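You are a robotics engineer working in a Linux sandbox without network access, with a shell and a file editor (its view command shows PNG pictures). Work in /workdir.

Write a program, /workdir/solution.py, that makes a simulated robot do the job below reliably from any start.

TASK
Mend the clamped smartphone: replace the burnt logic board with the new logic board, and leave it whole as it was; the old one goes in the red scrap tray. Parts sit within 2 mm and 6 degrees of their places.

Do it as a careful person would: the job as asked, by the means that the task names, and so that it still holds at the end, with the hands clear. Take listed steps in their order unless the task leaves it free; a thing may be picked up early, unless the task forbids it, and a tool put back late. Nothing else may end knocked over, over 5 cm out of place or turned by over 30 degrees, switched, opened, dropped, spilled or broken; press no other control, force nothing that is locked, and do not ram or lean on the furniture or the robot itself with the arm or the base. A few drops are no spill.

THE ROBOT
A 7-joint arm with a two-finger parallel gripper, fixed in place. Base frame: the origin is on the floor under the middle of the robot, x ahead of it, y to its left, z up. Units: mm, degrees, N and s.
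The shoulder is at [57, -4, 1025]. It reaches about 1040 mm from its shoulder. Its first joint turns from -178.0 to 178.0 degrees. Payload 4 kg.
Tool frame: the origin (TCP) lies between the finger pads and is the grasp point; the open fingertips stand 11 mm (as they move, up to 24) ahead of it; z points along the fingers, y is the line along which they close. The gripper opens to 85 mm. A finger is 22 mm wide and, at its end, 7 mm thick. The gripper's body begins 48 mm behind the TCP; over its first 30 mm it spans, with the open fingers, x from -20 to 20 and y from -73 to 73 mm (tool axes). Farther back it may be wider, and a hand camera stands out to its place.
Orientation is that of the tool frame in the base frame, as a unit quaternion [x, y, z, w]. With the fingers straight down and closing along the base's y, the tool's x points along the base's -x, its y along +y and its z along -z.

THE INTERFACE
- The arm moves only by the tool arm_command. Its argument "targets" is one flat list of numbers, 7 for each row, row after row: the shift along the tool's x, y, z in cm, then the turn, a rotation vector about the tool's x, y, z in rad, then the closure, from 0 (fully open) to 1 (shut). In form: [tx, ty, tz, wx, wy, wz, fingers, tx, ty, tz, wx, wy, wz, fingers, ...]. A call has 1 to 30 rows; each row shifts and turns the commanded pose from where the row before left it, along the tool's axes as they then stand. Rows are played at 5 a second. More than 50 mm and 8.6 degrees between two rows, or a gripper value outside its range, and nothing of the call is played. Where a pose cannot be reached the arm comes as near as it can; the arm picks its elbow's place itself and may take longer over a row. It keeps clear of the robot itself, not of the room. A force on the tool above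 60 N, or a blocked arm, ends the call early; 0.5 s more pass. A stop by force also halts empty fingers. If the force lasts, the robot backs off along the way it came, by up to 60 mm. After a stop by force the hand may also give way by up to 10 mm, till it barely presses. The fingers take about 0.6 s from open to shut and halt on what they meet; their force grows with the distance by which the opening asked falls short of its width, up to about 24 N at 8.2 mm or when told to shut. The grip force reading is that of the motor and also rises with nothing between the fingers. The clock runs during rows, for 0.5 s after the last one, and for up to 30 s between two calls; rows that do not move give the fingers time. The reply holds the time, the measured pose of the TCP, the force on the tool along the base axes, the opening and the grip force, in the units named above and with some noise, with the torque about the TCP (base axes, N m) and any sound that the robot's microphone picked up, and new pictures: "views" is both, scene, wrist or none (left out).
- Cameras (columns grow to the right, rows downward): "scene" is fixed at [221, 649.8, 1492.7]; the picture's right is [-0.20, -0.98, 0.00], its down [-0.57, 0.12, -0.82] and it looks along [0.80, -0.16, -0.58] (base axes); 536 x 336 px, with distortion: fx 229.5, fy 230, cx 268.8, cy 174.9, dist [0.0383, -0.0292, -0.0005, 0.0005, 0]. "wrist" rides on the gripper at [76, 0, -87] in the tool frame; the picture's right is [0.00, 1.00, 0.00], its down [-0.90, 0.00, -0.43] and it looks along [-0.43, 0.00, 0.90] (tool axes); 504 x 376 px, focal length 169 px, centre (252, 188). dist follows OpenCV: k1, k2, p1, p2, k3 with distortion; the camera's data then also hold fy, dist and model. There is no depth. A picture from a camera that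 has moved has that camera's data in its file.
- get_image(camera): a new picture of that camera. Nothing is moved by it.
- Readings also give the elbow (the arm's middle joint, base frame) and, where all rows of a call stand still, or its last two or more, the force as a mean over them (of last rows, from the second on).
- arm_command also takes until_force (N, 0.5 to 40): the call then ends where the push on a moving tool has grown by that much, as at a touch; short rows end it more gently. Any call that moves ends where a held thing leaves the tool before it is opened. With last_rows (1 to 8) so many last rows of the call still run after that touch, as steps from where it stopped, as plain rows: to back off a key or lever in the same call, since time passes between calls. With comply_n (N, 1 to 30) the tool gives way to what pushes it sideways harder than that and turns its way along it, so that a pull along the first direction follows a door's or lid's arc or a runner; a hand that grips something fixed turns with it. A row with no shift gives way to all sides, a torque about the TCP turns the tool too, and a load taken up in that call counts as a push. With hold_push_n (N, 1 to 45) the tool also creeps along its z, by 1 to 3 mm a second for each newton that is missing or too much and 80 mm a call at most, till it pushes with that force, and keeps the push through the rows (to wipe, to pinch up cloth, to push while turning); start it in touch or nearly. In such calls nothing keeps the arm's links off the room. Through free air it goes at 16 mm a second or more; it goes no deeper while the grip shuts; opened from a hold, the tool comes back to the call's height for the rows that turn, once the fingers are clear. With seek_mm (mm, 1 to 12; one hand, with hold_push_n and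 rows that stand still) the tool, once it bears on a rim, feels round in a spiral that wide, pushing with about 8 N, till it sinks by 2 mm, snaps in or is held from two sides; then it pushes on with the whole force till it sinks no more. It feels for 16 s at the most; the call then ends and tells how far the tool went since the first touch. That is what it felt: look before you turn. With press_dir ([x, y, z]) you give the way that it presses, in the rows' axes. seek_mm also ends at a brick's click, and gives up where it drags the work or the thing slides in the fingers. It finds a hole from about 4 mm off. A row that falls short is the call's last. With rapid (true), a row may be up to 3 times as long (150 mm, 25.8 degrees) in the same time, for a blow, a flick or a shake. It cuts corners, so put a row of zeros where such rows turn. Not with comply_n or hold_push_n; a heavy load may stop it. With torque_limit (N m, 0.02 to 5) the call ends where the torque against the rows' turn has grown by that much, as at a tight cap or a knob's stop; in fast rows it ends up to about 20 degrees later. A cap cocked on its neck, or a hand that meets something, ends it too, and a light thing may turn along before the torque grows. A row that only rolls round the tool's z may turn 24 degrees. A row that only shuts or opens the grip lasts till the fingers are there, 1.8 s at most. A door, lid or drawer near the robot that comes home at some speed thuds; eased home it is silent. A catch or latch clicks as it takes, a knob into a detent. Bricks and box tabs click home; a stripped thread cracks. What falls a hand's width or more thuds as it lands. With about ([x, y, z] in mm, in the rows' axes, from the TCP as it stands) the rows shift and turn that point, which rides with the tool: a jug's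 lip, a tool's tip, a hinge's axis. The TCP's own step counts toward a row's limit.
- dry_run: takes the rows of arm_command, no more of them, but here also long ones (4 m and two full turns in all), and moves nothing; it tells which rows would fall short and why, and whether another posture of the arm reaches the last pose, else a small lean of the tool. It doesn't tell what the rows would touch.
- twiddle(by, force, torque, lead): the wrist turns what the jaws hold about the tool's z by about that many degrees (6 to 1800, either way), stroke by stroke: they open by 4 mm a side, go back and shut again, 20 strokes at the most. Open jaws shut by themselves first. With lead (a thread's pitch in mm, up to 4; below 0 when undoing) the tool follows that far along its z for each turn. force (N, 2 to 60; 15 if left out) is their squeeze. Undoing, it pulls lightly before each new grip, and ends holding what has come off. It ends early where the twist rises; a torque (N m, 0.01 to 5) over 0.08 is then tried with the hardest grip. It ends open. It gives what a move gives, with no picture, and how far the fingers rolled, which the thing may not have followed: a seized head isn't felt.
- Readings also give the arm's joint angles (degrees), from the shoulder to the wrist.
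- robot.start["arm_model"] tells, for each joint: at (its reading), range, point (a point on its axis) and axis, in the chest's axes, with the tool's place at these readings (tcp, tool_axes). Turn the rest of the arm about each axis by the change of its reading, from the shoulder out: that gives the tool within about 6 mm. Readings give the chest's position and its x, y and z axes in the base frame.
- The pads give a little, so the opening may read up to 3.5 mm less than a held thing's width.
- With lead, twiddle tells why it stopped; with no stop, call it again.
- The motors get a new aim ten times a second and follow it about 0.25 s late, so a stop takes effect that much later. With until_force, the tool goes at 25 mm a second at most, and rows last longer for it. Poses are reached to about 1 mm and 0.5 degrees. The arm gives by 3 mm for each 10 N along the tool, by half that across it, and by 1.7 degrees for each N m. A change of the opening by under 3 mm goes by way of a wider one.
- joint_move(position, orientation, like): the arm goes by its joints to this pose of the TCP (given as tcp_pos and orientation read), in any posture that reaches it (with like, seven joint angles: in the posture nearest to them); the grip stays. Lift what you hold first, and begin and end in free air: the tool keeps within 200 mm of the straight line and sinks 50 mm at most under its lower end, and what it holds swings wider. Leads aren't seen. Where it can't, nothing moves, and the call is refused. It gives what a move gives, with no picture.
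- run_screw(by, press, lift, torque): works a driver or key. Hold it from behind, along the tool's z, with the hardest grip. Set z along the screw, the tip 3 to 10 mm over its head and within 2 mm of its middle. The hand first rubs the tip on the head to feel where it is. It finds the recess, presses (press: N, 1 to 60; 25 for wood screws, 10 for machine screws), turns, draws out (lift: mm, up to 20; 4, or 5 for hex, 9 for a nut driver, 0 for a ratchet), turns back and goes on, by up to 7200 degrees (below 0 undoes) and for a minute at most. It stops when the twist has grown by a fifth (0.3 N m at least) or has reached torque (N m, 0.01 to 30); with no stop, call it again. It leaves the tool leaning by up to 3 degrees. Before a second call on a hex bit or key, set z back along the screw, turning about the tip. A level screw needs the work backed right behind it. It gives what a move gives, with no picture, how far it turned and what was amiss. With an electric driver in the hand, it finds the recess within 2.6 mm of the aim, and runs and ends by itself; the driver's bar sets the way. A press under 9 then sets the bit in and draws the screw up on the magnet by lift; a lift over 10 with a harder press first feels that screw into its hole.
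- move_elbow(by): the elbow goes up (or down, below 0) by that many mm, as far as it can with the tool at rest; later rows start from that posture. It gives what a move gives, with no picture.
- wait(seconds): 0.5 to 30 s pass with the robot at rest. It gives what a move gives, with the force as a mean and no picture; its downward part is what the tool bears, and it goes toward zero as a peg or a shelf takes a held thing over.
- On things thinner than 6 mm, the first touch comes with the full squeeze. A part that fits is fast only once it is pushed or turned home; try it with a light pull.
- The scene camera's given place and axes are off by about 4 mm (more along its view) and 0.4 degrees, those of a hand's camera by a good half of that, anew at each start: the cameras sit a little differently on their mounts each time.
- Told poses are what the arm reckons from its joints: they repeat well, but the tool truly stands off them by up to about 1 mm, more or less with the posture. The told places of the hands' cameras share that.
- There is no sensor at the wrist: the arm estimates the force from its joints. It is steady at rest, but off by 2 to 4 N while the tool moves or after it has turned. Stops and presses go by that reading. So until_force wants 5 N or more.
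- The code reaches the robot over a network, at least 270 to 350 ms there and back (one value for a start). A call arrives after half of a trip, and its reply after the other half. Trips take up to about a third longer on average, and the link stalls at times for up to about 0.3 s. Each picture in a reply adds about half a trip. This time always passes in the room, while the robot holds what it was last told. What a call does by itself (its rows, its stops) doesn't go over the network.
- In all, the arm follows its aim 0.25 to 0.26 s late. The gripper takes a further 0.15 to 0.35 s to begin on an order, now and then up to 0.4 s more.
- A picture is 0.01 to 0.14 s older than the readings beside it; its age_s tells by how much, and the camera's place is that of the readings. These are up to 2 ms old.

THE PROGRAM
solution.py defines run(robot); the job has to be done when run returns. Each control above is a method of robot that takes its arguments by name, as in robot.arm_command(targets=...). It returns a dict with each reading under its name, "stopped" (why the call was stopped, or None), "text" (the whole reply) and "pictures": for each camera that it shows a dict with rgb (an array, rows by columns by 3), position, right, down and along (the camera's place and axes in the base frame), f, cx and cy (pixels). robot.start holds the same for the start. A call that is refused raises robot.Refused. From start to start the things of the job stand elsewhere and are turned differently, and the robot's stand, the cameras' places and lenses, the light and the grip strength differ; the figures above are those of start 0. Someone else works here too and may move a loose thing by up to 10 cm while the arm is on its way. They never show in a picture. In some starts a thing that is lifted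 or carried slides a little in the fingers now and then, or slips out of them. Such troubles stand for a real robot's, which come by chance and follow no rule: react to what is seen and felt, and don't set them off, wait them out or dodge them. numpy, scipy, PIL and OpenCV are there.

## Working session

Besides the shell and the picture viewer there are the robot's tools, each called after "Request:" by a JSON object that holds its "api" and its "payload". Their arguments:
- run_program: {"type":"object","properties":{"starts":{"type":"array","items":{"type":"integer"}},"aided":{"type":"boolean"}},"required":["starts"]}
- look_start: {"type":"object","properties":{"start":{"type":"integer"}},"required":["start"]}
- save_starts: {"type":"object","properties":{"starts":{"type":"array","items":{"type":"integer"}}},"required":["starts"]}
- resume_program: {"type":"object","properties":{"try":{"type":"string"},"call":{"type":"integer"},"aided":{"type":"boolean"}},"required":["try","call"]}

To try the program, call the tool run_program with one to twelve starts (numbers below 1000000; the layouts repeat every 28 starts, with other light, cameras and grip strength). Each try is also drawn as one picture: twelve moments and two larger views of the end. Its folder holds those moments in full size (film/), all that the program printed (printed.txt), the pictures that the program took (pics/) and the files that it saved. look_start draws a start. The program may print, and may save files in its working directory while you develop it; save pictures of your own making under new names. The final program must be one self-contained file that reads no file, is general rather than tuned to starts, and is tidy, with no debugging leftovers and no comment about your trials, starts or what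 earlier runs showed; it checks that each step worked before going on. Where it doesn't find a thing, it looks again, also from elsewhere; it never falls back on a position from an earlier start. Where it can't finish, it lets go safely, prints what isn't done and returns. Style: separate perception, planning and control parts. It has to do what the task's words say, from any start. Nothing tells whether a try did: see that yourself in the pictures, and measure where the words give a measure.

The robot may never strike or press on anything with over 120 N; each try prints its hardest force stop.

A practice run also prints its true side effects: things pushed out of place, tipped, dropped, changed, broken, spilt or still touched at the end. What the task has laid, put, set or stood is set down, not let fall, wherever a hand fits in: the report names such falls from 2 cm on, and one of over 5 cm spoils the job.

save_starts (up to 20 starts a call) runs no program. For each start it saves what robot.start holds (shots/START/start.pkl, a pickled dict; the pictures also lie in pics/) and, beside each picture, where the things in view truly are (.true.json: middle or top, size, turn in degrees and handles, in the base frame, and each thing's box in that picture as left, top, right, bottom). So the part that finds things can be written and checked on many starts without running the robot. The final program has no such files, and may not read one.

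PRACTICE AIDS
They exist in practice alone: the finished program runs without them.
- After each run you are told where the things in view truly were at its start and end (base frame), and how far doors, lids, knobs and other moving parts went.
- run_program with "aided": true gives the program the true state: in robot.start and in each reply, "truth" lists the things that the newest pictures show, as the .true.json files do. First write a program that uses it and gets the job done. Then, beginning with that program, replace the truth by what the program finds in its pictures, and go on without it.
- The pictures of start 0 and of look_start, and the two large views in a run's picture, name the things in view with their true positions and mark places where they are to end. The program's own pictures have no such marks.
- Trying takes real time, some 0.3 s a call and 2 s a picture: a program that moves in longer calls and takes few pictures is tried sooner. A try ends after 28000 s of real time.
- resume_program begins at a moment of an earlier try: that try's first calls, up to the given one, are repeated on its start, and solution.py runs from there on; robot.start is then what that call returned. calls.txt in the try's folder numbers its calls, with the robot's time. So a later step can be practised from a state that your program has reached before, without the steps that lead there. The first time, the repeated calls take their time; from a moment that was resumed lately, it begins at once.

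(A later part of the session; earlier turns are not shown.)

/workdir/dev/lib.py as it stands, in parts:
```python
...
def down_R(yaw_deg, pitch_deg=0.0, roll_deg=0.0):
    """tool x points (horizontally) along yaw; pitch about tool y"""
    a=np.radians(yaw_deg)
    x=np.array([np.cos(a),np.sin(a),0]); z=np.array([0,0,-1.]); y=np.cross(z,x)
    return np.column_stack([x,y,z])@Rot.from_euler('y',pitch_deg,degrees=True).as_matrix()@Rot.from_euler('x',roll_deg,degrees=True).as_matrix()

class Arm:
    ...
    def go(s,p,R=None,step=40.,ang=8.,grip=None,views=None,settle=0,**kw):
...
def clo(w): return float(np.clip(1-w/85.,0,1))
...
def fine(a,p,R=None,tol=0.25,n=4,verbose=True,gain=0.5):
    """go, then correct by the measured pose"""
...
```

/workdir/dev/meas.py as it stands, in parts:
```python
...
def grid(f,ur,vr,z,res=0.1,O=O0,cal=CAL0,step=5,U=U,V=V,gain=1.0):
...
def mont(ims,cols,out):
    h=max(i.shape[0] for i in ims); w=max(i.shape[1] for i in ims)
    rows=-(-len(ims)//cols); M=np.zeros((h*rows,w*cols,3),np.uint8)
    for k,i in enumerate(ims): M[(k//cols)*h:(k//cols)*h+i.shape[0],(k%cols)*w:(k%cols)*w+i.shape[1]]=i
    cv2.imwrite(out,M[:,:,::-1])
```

View /tmp/a.png

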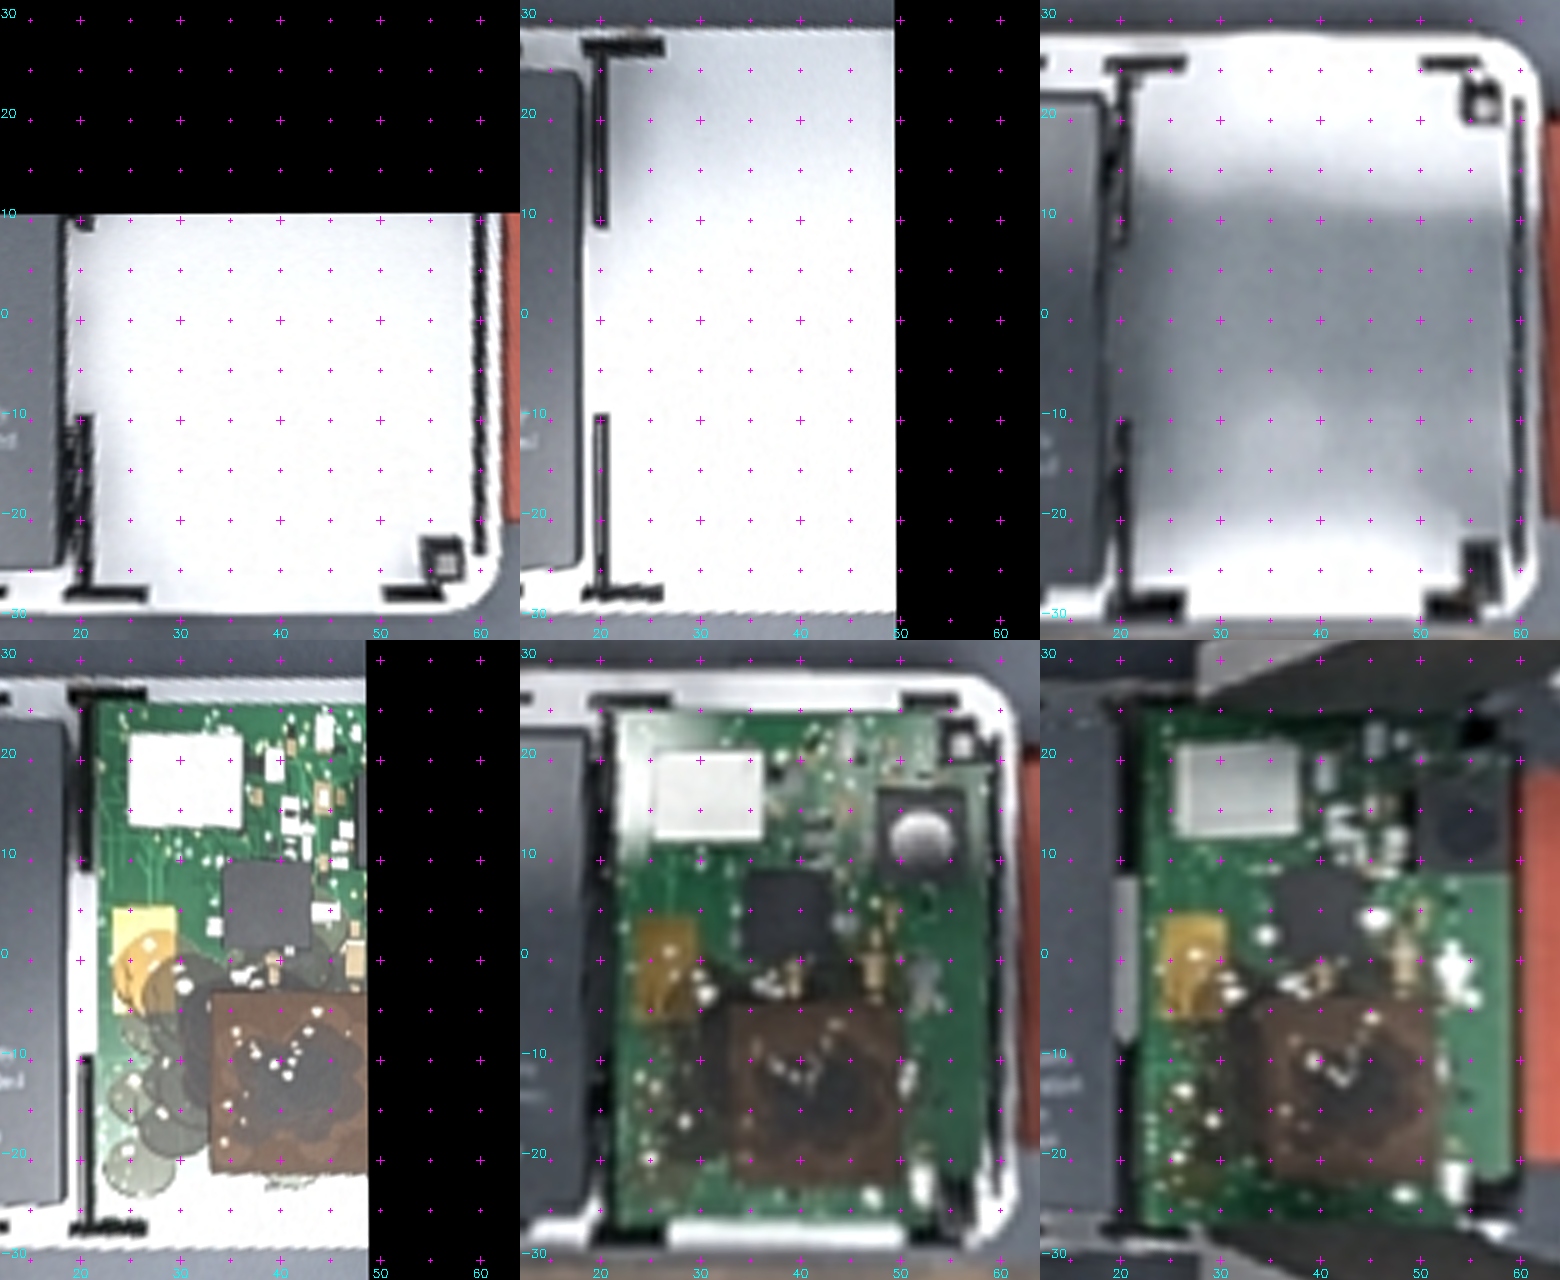

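View /tmp/b.png

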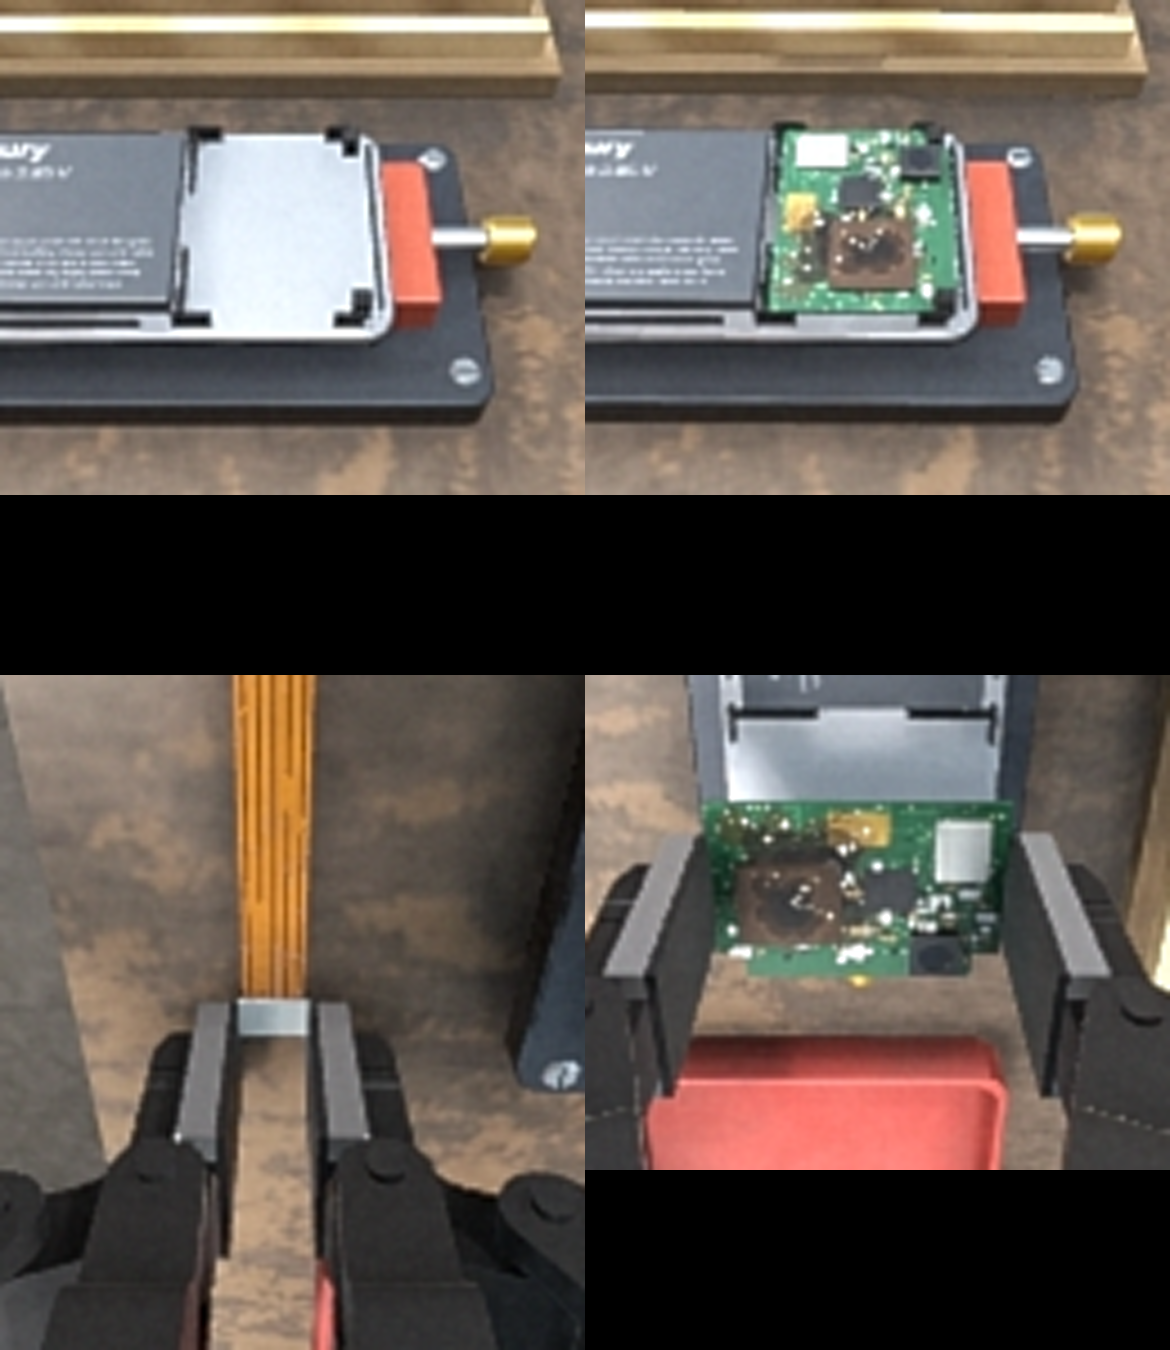

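```bash
cd /workdir; cat >> dev/lib.py <<'EOF'
def uvz(d): return np.round([d@U,d@V,d[2]],1)
def tolerance(a,seat,R,offs,N,push=5,lift=7):
    for du,dv in offs:
        fine(a,seat+U*du+V*dv+Z*lift,R,n=2,verbose=False); s0=uvz(np.array(a.last['tcp_pos'])-seat)
        a.go(a.p-Z*(lift+4),step=1,until_force=5); s1=uvz(np.array(a.last['tcp_pos'])-seat); h=[l for l in a.last['text'].split('\n') if 'heard' in l]
        a.go(a.p-Z*push,step=1,settle=2); s2=uvz(np.array(a.last['tcp_pos'])-seat); h+=['|']+[l for l in a.last['text'].split('\n') if 'heard' in l]
        F=uvz(np.array(a.last['mean force']))
        r=a.r.get_image(camera='wrist'); t=[(t['centre'],t['yaw'],t['tilt']) for t in r['truth'] if N in t['name']]
        a.go(a.p+Z*(push+lift),step=2); h+=['|']+[l for l in a.last['text'].split('\n') if 'heard' in l]
        print((du,dv),s0,s1,s2,'F',F,h,t,a.last['gripper_width'])
EOF
cat > dev/e8.py <<'EOF'
def run(robot):
    a=Arm(robot); a.grip=clo(45)
    tolerance(a,np.array([578.6,411.9,801.0]),down_R(135),[(0,0),(0.7,0),(-0.7,0),(0,.7),(0,-.7),(1.4,0),(-1.4,0),(0,1.4),(0,-1.4),(2.2,0),(-2.2,0),(0,2.2),(0,0)],'burnt')
EOF
cat dev/lib.py dev/e8.py > solution.py
```

```text
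(no output)
```

Request:
{"api": "resume_program", "payload": {"try": "runs/012_start0", "call": 180, "aided": true}}

```text
start 0: the program ran to its end; ended at 434 s after 91 calls; force stops 0; side effects: pb old is still touched; picture: runs/013_start0/film.png
truly, at the start (base frame, mm): new logic board middle [463.0, 555.0, 779.0], turned -60.0 degrees; back shell middle [551.0, 439.0, 784.0], turned -45.0 degrees; red scrap tray top [662.0, 306.0, 764.0], turned -45.0 degrees
truly, at the end (base frame, mm): new logic board middle [463.0, 555.0, 779.0], turned -60.0 degrees; ribbon connector middle [519.0, 359.0, 761.0], turned -45.0 degrees; board guard middle [459.0, 418.0, 762.0], turned -45.0 degrees; back shell middle [388.0, 487.0, 764.0], turned -45.0 degrees; burnt logic board middle [579.0, 410.0, 790.0], turned -45.0 degrees; red scrap tray top [662.0, 306.0, 764.0], turned -45.0 degrees; ribbed rest middle [634.0, 493.0, 768.0], turned -45.0 degrees; red scrap tray middle [662.0, 306.0, 769.0], turned -45.0 degrees; small block rest middle [463.0, 555.0, 768.0], turned -60.0 degrees; soldering iron cord middle [664.0, 596.0, 765.0]; data cable USB plug middle [590.0, 617.0, 764.0], turned -45.0 degrees; soldering iron middle [831.0, 528.0, 785.0], turned 45.0 degrees; iron rest middle [824.0, 520.0, 776.0], turned -45.0 degrees; soldering station middle [652.0, 707.0, 783.0], turned -45.0 degrees; sim tray middle [578.0, 714.0, 761.0], turned -124.0 degrees; blue repair board middle [900.0, 438.0, 765.0], turned -36.0 degrees
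truly, parts that move: soldering station dial turns from 0 (shut) to 140 (open) degrees: 0 at the start, 0 to 0 on the way, 0 at the end
(0, 0) [-0.1  0.   7.4] [-0.1  0.1  0.3] [-0.1  0.6  0.1] F [0.8 2.  7.2] ['|', '|'] [([579.0, 411.0, 782.0], -45.0, 0)] 50.8
(0.7, 0) [1.3 0.4 6.9] [0.3 0.1 0.1] [0.2 0.2 0. ] F [-0.6  1.2  8.6] ['|', '|'] [([580.0, 411.0, 782.0], -45.0, 0)] 50.8
(-0.7, 0) [-0.4  0.1  7. ] [-0.3 -0.1 -0.2] [-0.2  0.2 -0.3] F [ 0.4 -2.8  9.8] ['|', '|'] [([579.0, 411.0, 782.0], -45.0, 0)] 50.8
(0, 0.7) [-0.3  1.1  7.4] [0.1 0.4 0. ] [ 0.1  0.5 -0.1] F [-1.7 -2.4  8.4] ['|', '|'] [([580.0, 411.0, 782.0], -45.0, 0)] 50.8
(0, -0.7) [-0.7 -0.8  6.8] [-0.4 -0.4 -0.1] [-0.4 -0.3 -0.1] F [-1.6 -3.   8.3] ['|', '|'] [([579.0, 411.0, 782.0], -45.0, 0)] 50.8
(1.4, 0) [1.8 0.  6.6] [1.9 0.4 5.6] [2.  0.8 5.4] F [ 0.1 -1.6  8.2] ['|', '|'] [([581.0, 410.0, 788.0], -45.0, 0)] 50.8
(-1.4, 0) [-1.7 -0.3  6.6] [-1.4  0.7  3.9] [-1.1  0.5  3.8] F [-0.5 -1.9  7.7] ['|', '|'] [([578.0, 412.0, 786.0], -45.0, 1)] 50.8
(0, 1.4) [0.2 1.6 6.7] [0.2 2.3 5.2] [0.2 0.8 0.2] F [-1.4 -2.5  0. ] ['|', '|'] [([580.0, 411.0, 782.0], -45.0, 0)] 50.8
(0, -1.4) [-0.5 -1.8  6.9] [ 0.5 -0.5  3.4] [-0.2 -0.4  0.3] F [0.6 4.3 0. ] ['|', '|'] [([579.0, 411.0, 783.0], -45.0, 0)] 50.8
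(2.2, 0) [ 2.2 -0.5  7.7] [ 2.2 -0.1  5.1] [2.3 0.3 4.9] F [0.3 0.4 7.1] ['|', '|'] [([581.0, 409.0, 788.0], -45.0, 1)] 50.8
(-2.2, 0) [-1.8 -0.4  6.9] [-2.1  0.7  4.2] [-2.1  0.7  4.1] F [ 1.1 -1.1  7.7] ['|', '|'] [([578.0, 413.0, 786.0], -45.0, 0)] 50.8
(0, 2.2) [-0.   2.   6.3] [0.2 3.  5.3] [ 0.1  0.7 -0.1] F [ 0.2 -2.5  2.6] ['|', '|'] [([580.0, 411.0, 782.0], -45.0, 0)] 50.8
(0, 0) [0.6 0.  7. ] [ 0.4 -0.4  0. ] [ 0.4 -0.2 -0.2] F [ 1.  -3.7  8.6] ['|', '|'] [([579.0, 411.0, 782.0], -45.0, 0)] 50.8
```

```bash
cd /workdir; grep -n get_image runs/007_start0/calls.txt | tr '\n' ';'; cat > dev/e8.py <<'EOF'
def run(robot):
    a=Arm(robot); w=robot.start['gripper_width']
    offs=[(0,0),(0.7,0),(-0.7,0),(0,.7),(0,-.7),(1.4,0),(-1.4,0),(0,1.4),(0,-1.4),(2.2,0),(-2.2,0),(0,2.2),(0,0)]
    if w<15:
        a.grip=clo(8); tolerance(a,np.array([572.2,418.1,808.5]),down_R(135,-12),offs,'ribbon',push=4)
    elif w<54:
        a.grip=1.; tolerance(a,np.array([579.2,411.2,804.5]),down_R(135),offs,'guard',push=6)
    else:
        a.grip=1.; tolerance(a,np.array([550.9,439.6,801.1]),down_R(135),offs,'shell',push=8,lift=10)
EOF
cat dev/lib.py dev/e8.py > solution.py
```

```text
27:27 53.0 s get_image;29:29 55.8 s get_image;41:41 71.9 s get_image;47:47 86.7 s get_image;49:49 88.5 s get_image;51:51 91.2 s get_image;56:56 99.7 s get_image;60:60 106.1 s get_image;64:64 112.8 s get_image;68:68 119.2 s get_image;81:81 135.6 s get_image;83:83 138.2 s get_image;89:89 145.6 s get_image;98:98 164.1 s get_image;102:102 170.6 s get_image;106:106 177.3 s get_image;110:110 184.1 s get_image;113:113 189.4 s get_image;
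```

Request:
{"api": "resume_program", "payload": {"try": "runs/011_start0", "call": 139, "aided": true}}

```text
start 0: the program ran to its end; ended at 369 s after 91 calls; force stops 0; side effects: pb flex is still touched; picture: runs/014_start0/film.png
truly, at the start (base frame, mm): new logic board middle [463.0, 555.0, 779.0], turned -60.0 degrees; back shell middle [551.0, 439.0, 784.0], turned -45.0 degrees; red scrap tray top [662.0, 306.0, 764.0], turned -45.0 degrees
truly, at the end (base frame, mm): new logic board middle [463.0, 555.0, 779.0], turned -60.0 degrees; ribbon connector middle [544.0, 446.0, 791.0], turned -45.0 degrees; board guard middle [459.0, 418.0, 762.0], turned -45.0 degrees; back shell middle [388.0, 487.0, 764.0], turned -45.0 degrees; burnt logic board middle [580.0, 411.0, 782.0], turned -45.0 degrees; red scrap tray top [662.0, 306.0, 764.0], turned -45.0 degrees; ribbed rest middle [634.0, 493.0, 768.0], turned -45.0 degrees; red scrap tray middle [662.0, 306.0, 769.0], turned -45.0 degrees; small block rest middle [463.0, 555.0, 768.0], turned -60.0 degrees; data cable USB plug middle [590.0, 617.0, 764.0], turned -45.0 degrees; soldering iron cord middle [664.0, 596.0, 765.0]; soldering iron middle [831.0, 528.0, 785.0], turned 45.0 degrees; iron rest middle [824.0, 520.0, 776.0], turned -45.0 degrees; soldering station middle [652.0, 707.0, 783.0], turned -45.0 degrees; sim tray middle [578.0, 714.0, 761.0], turned -124.0 degrees; soldering station dial middle [613.0, 743.0, 780.0], turned to 0.0 degrees (shut 0.0, open 140.0)
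truly, parts that move: soldering station dial turns from 0 (shut) to 140 (open) degrees: 0 at the start, 0 to 0 on the way, 0 at the end
(0, 0) [-0.1 -0.6  6.9] [-0.1  0.4  0. ] [ 0.   0.4 -0.2] F [-0.5 -1.   7.4] ['heard: snap', '|', '|', 'heard: pop'] [([544.0, 446.0, 784.0], -45.0, 0)] 11.9
(0.7, 0) [1.2 0.4 6.6] [-0.2 -0.1  0.4] [-0.1 -0.1  0.2] F [-3.  -2.6  6.6] ['heard: snap', '|', '|', 'heard: pop'] [([544.0, 446.0, 784.0], -45.0, 0)] 11.9
(-0.7, 0) [-0.2  0.2  7.2] [0.1 0.2 0.1] [ 0.1  0.1 -0.1] F [ 2.5 -1.4  7. ] ['heard: snap', '|', '|', 'heard: pop'] [([544.0, 446.0, 784.0], -45.0, 0)] 11.9
(0, 0.7) [0.4 0.4 7.6] [0.1 0.6 0.2] [0.3 0.4 0. ] F [-0.5 -3.8  7.5] ['heard: snap', '|', '|', 'heard: pop'] [([544.0, 446.0, 784.0], -45.0, 0)] 11.9
(0, -0.7) [-0.6 -0.8  7. ] [-0.1  0.1  0.3] [0.  0.  0.1] F [-2.5 -0.2  5.2] ['heard: snap', '|', '|', 'heard: pop'] [([544.0, 446.0, 784.0], -45.0, 0)] 11.9
(1.4, 0) [1.4 0.  6.8] [0.2 0.1 0.1] [ 0.2  0.1 -0.1] F [-1.1  0.6  5.3] ['heard: snap', '|', '|', 'heard: pop'] [([544.0, 446.0, 784.0], -45.0, 0)] 11.9
(-1.4, 0) [-1.8 -0.1  7.4] [ 0.4 -0.1  0.1] [ 0.4 -0.  -0.1] F [ 0.9 -1.8  5.3] ['heard: snap', '|', '|', 'heard: pop'] [([544.0, 446.0, 784.0], -45.0, 0)] 11.9
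(0, 1.4) [-0.4  1.8  6.8] [0.2 0.9 0. ] [ 0.2  1.1 -0.2] F [-0.6 -4.   6.8] ['heard: snap', '|', '|', 'heard: pop'] [([544.0, 446.0, 784.0], -44.0, 0)] 11.9
(0, -1.4) [ 0.7 -0.8  7.5] [ 0.1 -0.4 -0.1] [ 0.1 -0.4 -0.3] F [-0.8  1.6  6.5] ['heard: snap', '|', '|', 'heard: pop'] [([544.0, 446.0, 784.0], -46.0, 0)] 11.9
(2.2, 0) [ 2.1 -0.1  7. ] [ 0.9 -0.1  0.2] [ 0.8 -0.1 -0.1] F [-3.7 -1.8  4.4] ['heard: snap', '|', '|', 'heard: pop'] [([544.0, 446.0, 784.0], -45.0, 0)] 11.9
(-2.2, 0) [-1.4  0.   7.6] [-0.4 -0.   0.1] [-0.4  0.2 -0.1] F [ 1.4 -2.6  6.2] ['heard: snap', '|', '|', 'heard: pop'] [([543.0, 447.0, 784.0], -45.0, 0)] 11.9
(0, 2.2) [-0.3  2.1  7. ] [-0.3  1.7  0. ] [-0.2  1.8 -0.1] F [ 0.1 -5.1  5.2] ['heard: snap', '|', '|', 'heard: pop'] [([544.0, 448.0, 784.0], -45.0, 1)] 11.9
(0, 0) [-0.1 -0.4  7.2] [ 0.2 -0.2  0.1] [ 0.4 -0.2 -0.1] F [ 1.2 -1.9  6.9] ['heard: snap', '|', '|', 'heard: pop'] [([544.0, 446.0, 784.0], -45.0, 0)] 11.9
```

Request:
{"api": "resume_program", "payload": {"try": "runs/007_start0", "call": 89, "aided": true}}

```text
start 0: the program ran to its end; ended at 291 s after 91 calls; force stops 0; side effects: pb lid is still touched; picture: runs/015_start0/film.png
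truly, at the start (base frame, mm): new logic board middle [463.0, 555.0, 779.0], turned -60.0 degrees; back shell middle [551.0, 439.0, 784.0], turned -45.0 degrees; red scrap tray top [662.0, 306.0, 764.0], turned -45.0 degrees
truly, at the end (base frame, mm): new logic board middle [463.0, 555.0, 779.0], turned -60.0 degrees; ribbon connector middle [544.0, 446.0, 784.0], turned -45.0 degrees; board guard middle [580.0, 410.0, 792.0], turned -45.0 degrees; back shell middle [388.0, 487.0, 764.0], turned -45.0 degrees; burnt logic board middle [579.0, 411.0, 782.0], turned -45.0 degrees; red scrap tray top [662.0, 306.0, 764.0], turned -45.0 degrees; ribbed rest middle [634.0, 493.0, 768.0], turned -45.0 degrees; red scrap tray middle [662.0, 306.0, 769.0], turned -45.0 degrees; small block rest middle [463.0, 555.0, 768.0], turned -60.0 degrees; soldering iron cord middle [664.0, 596.0, 765.0]; data cable USB plug middle [590.0, 617.0, 764.0], turned -45.0 degrees; soldering iron middle [831.0, 528.0, 785.0], turned 45.0 degrees; iron rest middle [824.0, 520.0, 776.0], turned -45.0 degrees; soldering station middle [652.0, 707.0, 783.0], turned -45.0 degrees; sim tray middle [578.0, 714.0, 761.0], turned -124.0 degrees; blue repair board middle [900.0, 438.0, 765.0], turned -36.0 degrees
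truly, parts that move: soldering station dial turns from 0 (shut) to 140 (open) degrees: 0 at the start, 0 to 0 on the way, 0 at the end
(0, 0) [-0.3  0.1  6.2] [-0.6 -0.   0.1] [-0.6 -0.   0.1] F [-1.2 -1.9  9.2] ['heard: snap', '|', '|', 'heard: pop'] [([579.0, 411.0, 784.0], -45.0, 0)] 50.8
(0.7, 0) [0.9 0.4 6.9] [-0.5 -0.1  0.2] [-0.5 -0.1  0.2] F [-3.5 -1.   7. ] ['heard: snap', '|', '|', 'heard: pop'] [([579.0, 411.0, 784.0], -45.0, 0)] 50.8
(-0.7, 0) [-0.7  0.4  7.4] [-0.6  0.1  0.2] [-0.6  0.1  0.2] F [-2.4 -4.1 10.2] ['heard: snap', '|', '|', 'heard: pop'] [([579.0, 411.0, 784.0], -46.0, 0)] 50.8
(0, 0.7) [-0.5  0.4  7.6] [-0.6  0.1  0.1] [-0.6  0.2  0.1] F [-2.2 -3.8  9.1] ['heard: snap', '|', '|', 'heard: pop'] [([579.0, 411.0, 784.0], -45.0, 0)] 50.8
(0, -0.7) [-0.3 -1.   6.9] [-0.6 -0.   0.2] [-0.6 -0.1  0.1] F [-2.  -0.6 10. ] ['heard: snap', '|', '|', 'heard: pop'] [([579.0, 411.0, 784.0], -46.0, 0)] 50.8
(1.4, 0) [1.3 0.5 6.8] [1.7 0.7 2.7] [-0.5  0.2  0.3] F [-1.3 -3.   5.4] ['|', 'heard: snap', '|', 'heard: pop'] [([579.0, 411.0, 784.0], -45.0, 0)] 50.8
(-1.4, 0) [-1.1 -0.4  7.5] [-0.6 -0.1  0.5] [-0.6 -0.1  0.4] F [ 0.5 -0.4 10.8] ['heard: snap', '|', '|', 'heard: pop'] [([579.0, 411.0, 784.0], -46.0, 0)] 50.8
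(0, 1.4) [-0.5  1.9  7.1] [-0.6  0.4  0.6] [-0.6  0.1  0.3] F [-1.2 -7.3  8.5] ['heard: snap', '|', '|', 'heard: pop'] [([579.0, 411.0, 784.0], -45.0, 0)] 50.8
(0, -1.4) [-0.4 -1.3  6.7] [-1.  -0.   0.4] [-1.  -0.   0.4] F [-1.2 -1.6 10.3] ['heard: snap', '|', '|', 'heard: pop'] [([579.0, 411.0, 784.0], -45.0, 0)] 50.8
(2.2, 0) [ 2.5 -0.2  7.6] [2.5 0.5 2.1] [2.8 0.1 1.7] F [-0.8  1.4  9.7] ['|', '|'] [([582.0, 408.0, 786.0], -46.0, 0)] 50.8
(-2.2, 0) [-2.2 -0.4  7.2] [-1.1  0.2  0.5] [-1.1  0.1  0.5] F [ 0.4 -2.5  7.6] ['heard: snap', '|', '|', 'heard: pop'] [([579.0, 411.0, 784.0], -45.0, 0)] 50.8
(0, 2.2) [-0.2  2.8  7.3] [-0.3  2.   1.7] [-0.1  3.  -0.2] F [-4.1 -1.   6.6] ['|', '|'] [([582.0, 412.0, 784.0], -45.0, 0)] 50.8
(0, 0) [-0.1 -0.6  7. ] [-1.1 -0.1  0.3] [-1.1 -0.1  0.3] F [-2.2 -3.3  8.1] ['heard: snap', '|', '|', 'heard: pop'] [([579.0, 411.0, 784.0], -45.0, 0)] 50.8
```

Request:
{"api": "resume_program", "payload": {"try": "runs/006_start0", "call": 41, "aided": true}}

```text
start 0: the program ran to its end; ended at 237 s after 91 calls; force stops 0; side effects: pb back is still touched; picture: runs/016_start0/film.png
truly, at the start (base frame, mm): new logic board middle [463.0, 555.0, 779.0], turned -60.0 degrees; back shell middle [551.0, 439.0, 784.0], turned -45.0 degrees; red scrap tray top [662.0, 306.0, 764.0], turned -45.0 degrees
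truly, at the end (base frame, mm): new logic board middle [463.0, 555.0, 779.0], turned -60.0 degrees; back shell middle [551.0, 438.0, 795.0], turned -45.0 degrees; ribbed rest middle [634.0, 493.0, 768.0], turned -45.0 degrees; small block rest middle [463.0, 555.0, 768.0], turned -60.0 degrees; red scrap tray middle [662.0, 306.0, 769.0], turned -45.0 degrees; data cable USB plug middle [590.0, 617.0, 764.0], turned -45.0 degrees; soldering iron cord middle [664.0, 596.0, 765.0]; soldering iron middle [831.0, 528.0, 785.0], turned 45.0 degrees; sim tray middle [578.0, 714.0, 761.0], turned -124.0 degrees; soldering station middle [652.0, 707.0, 783.0], turned -45.0 degrees; iron rest middle [824.0, 520.0, 776.0], turned -45.0 degrees; soldering station dial middle [613.0, 743.0, 780.0], turned to 0.0 degrees (shut 0.0, open 140.0); stencil pouch middle [607.0, 763.0, 761.0], turned -134.0 degrees; gasket card middle [549.0, 780.0, 769.0], turned -132.0 degrees; connector strip middle [525.0, 779.0, 766.0], turned -42.0 degrees; blue repair board middle [900.0, 438.0, 765.0], turned -36.0 degrees
truly, parts that move: soldering station dial turns from 0 (shut) to 140 (open) degrees: 0 at the start, 0 to 0 on the way, 0 at the end
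(0, 0) [-0.2  0.2 10.2] [-0.4  0.2 -0.1] [-0.4  0.2 -0.1] F [ 1.3 -5.2 11.7] ['heard: snap', '|', '|', 'heard: pop'] [([551.0, 439.0, 784.0], -45.0, 0)] 58.0
(0.7, 0) [ 0.2 -0.5 10.2] [-0.1  0.2  0.1] [-0.1  0.4  0. ] F [-1.9 -2.  11.9] ['heard: snap', '|', '|', 'heard: pop, pop'] [([551.0, 439.0, 784.0], -45.0, 0)] 58.0
(-0.7, 0) [-0.6 -0.1 10.1] [-0.3  0.3 -0.1] [-0.4  0.4 -0.2] F [-1.  -4.3 12.5] ['heard: snap', '|', '|', 'heard: pop'] [([551.0, 439.0, 784.0], -45.0, 0)] 58.0
(0, 0.7) [ 0.2  0.5 10.3] [-0.1  0.1 -0.1] [-0.2  0.2 -0.2] F [ 0.  -6.  11.8] ['heard: snap', '|', '|', 'heard: pop'] [([551.0, 439.0, 784.0], -45.0, 0)] 58.0
(0, -0.7) [-0.6 -0.6 10.5] [-0.4  0.3 -0.3] [-0.6  0.1 -0.5] F [ 2.5 -0.2  9.8] ['heard: snap', '|', '|', 'heard: pop'] [([551.0, 439.0, 784.0], -45.0, 0)] 58.0
(1.4, 0) [ 1.  -0.4 10.4] [0.5 0.1 2. ] [1.1 0.3 0.4] F [-3.1 -2.6  9.9] ['|', '|'] [([553.0, 438.0, 785.0], -45.0, 1)] 58.0
(-1.4, 0) [-0.7 -0.6 10.4] [-0.6  0.4 -0.6] [-0.6  0.4 -0.6] F [-0.9 -3.1  8.7] ['heard: snap', '|', '|', 'heard: pop'] [([551.0, 439.0, 784.0], -45.0, 0)] 58.0
(0, 1.4) [-0.8  1.1 10.6] [-0.4  0.7  0.4] [-0.4  0.3 -0.5] F [-0.8 -9.  11.6] ['|', 'heard: snap', '|', 'heard: pop'] [([551.0, 439.0, 784.0], -45.0, 0)] 58.0
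(0, -1.4) [ 0.  -1.7  9.8] [ 0.1 -1.1  3.2] [-0.4  0.1 -0.8] F [2.1 1.3 4.7] ['|', 'heard: snap', '|', 'heard: pop'] [([551.0, 439.0, 784.0], -45.0, 0)] 58.0
(2.2, 0) [ 1.6 -0.3  9.9] [ 2.4 -0.1  1.6] [ 2.3  0.4 -0.4] F [ 1.4 -1.4  7.9] ['|', '|'] [([553.0, 437.0, 784.0], -45.0, 1)] 58.0
(-2.2, 0) [-1.5  0.1  9.8] [-1.2  0.5  2.2] [-2.5  0.8  0.4] F [-0.2 -1.1  9.6] ['|', '|'] [([550.0, 440.0, 785.0], -45.0, 2)] 58.0
(0, 2.2) [ 0.1  2.6 10.1] [-0.1  2.   2.9] [-0.2  2.6  2.6] F [-1.3 -1.5 12.6] ['|', '|'] [([553.0, 440.0, 787.0], -45.0, 1)] 58.0
(0, 0) [ 0.4 -0.5  9.5] [-0.1  0.1 -0.9] [-0.4  0.2 -1. ] F [-0.  -5.3 10.2] ['heard: snap, snap', '|', '|', 'heard: pop'] [([551.0, 439.0, 784.0], -45.0, 0)] 58.0
```

```bash
cd /workdir; python3 - <<'EOF'
exec(open('dev/meas.py').read())
ims=[grid('runs/005_start0/p1.pkl',(-85,110),(-48,48),787,res=0.125),grid('runs/012_start0/d4.pkl',(-85,110),(-48,48),781,res=0.125)]
mont(ims,1,'/tmp/a.png')
a=np.radians(-60); bu=np.array([np.cos(a),np.sin(a),0]); bv=np.array([-bu[1],bu[0],0])
ims=[grid(f,(-24,24),(-30,30),779,res=0.1,O=(463,555),U=bu,V=bv) for f in ['runs/008_start0/d6.pkl','runs/008_start0/d7.pkl','runs/005_start0/p1.pkl']]
mont(ims,3,'/tmp/b.png')
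EOF
```

```text
(no output)
```

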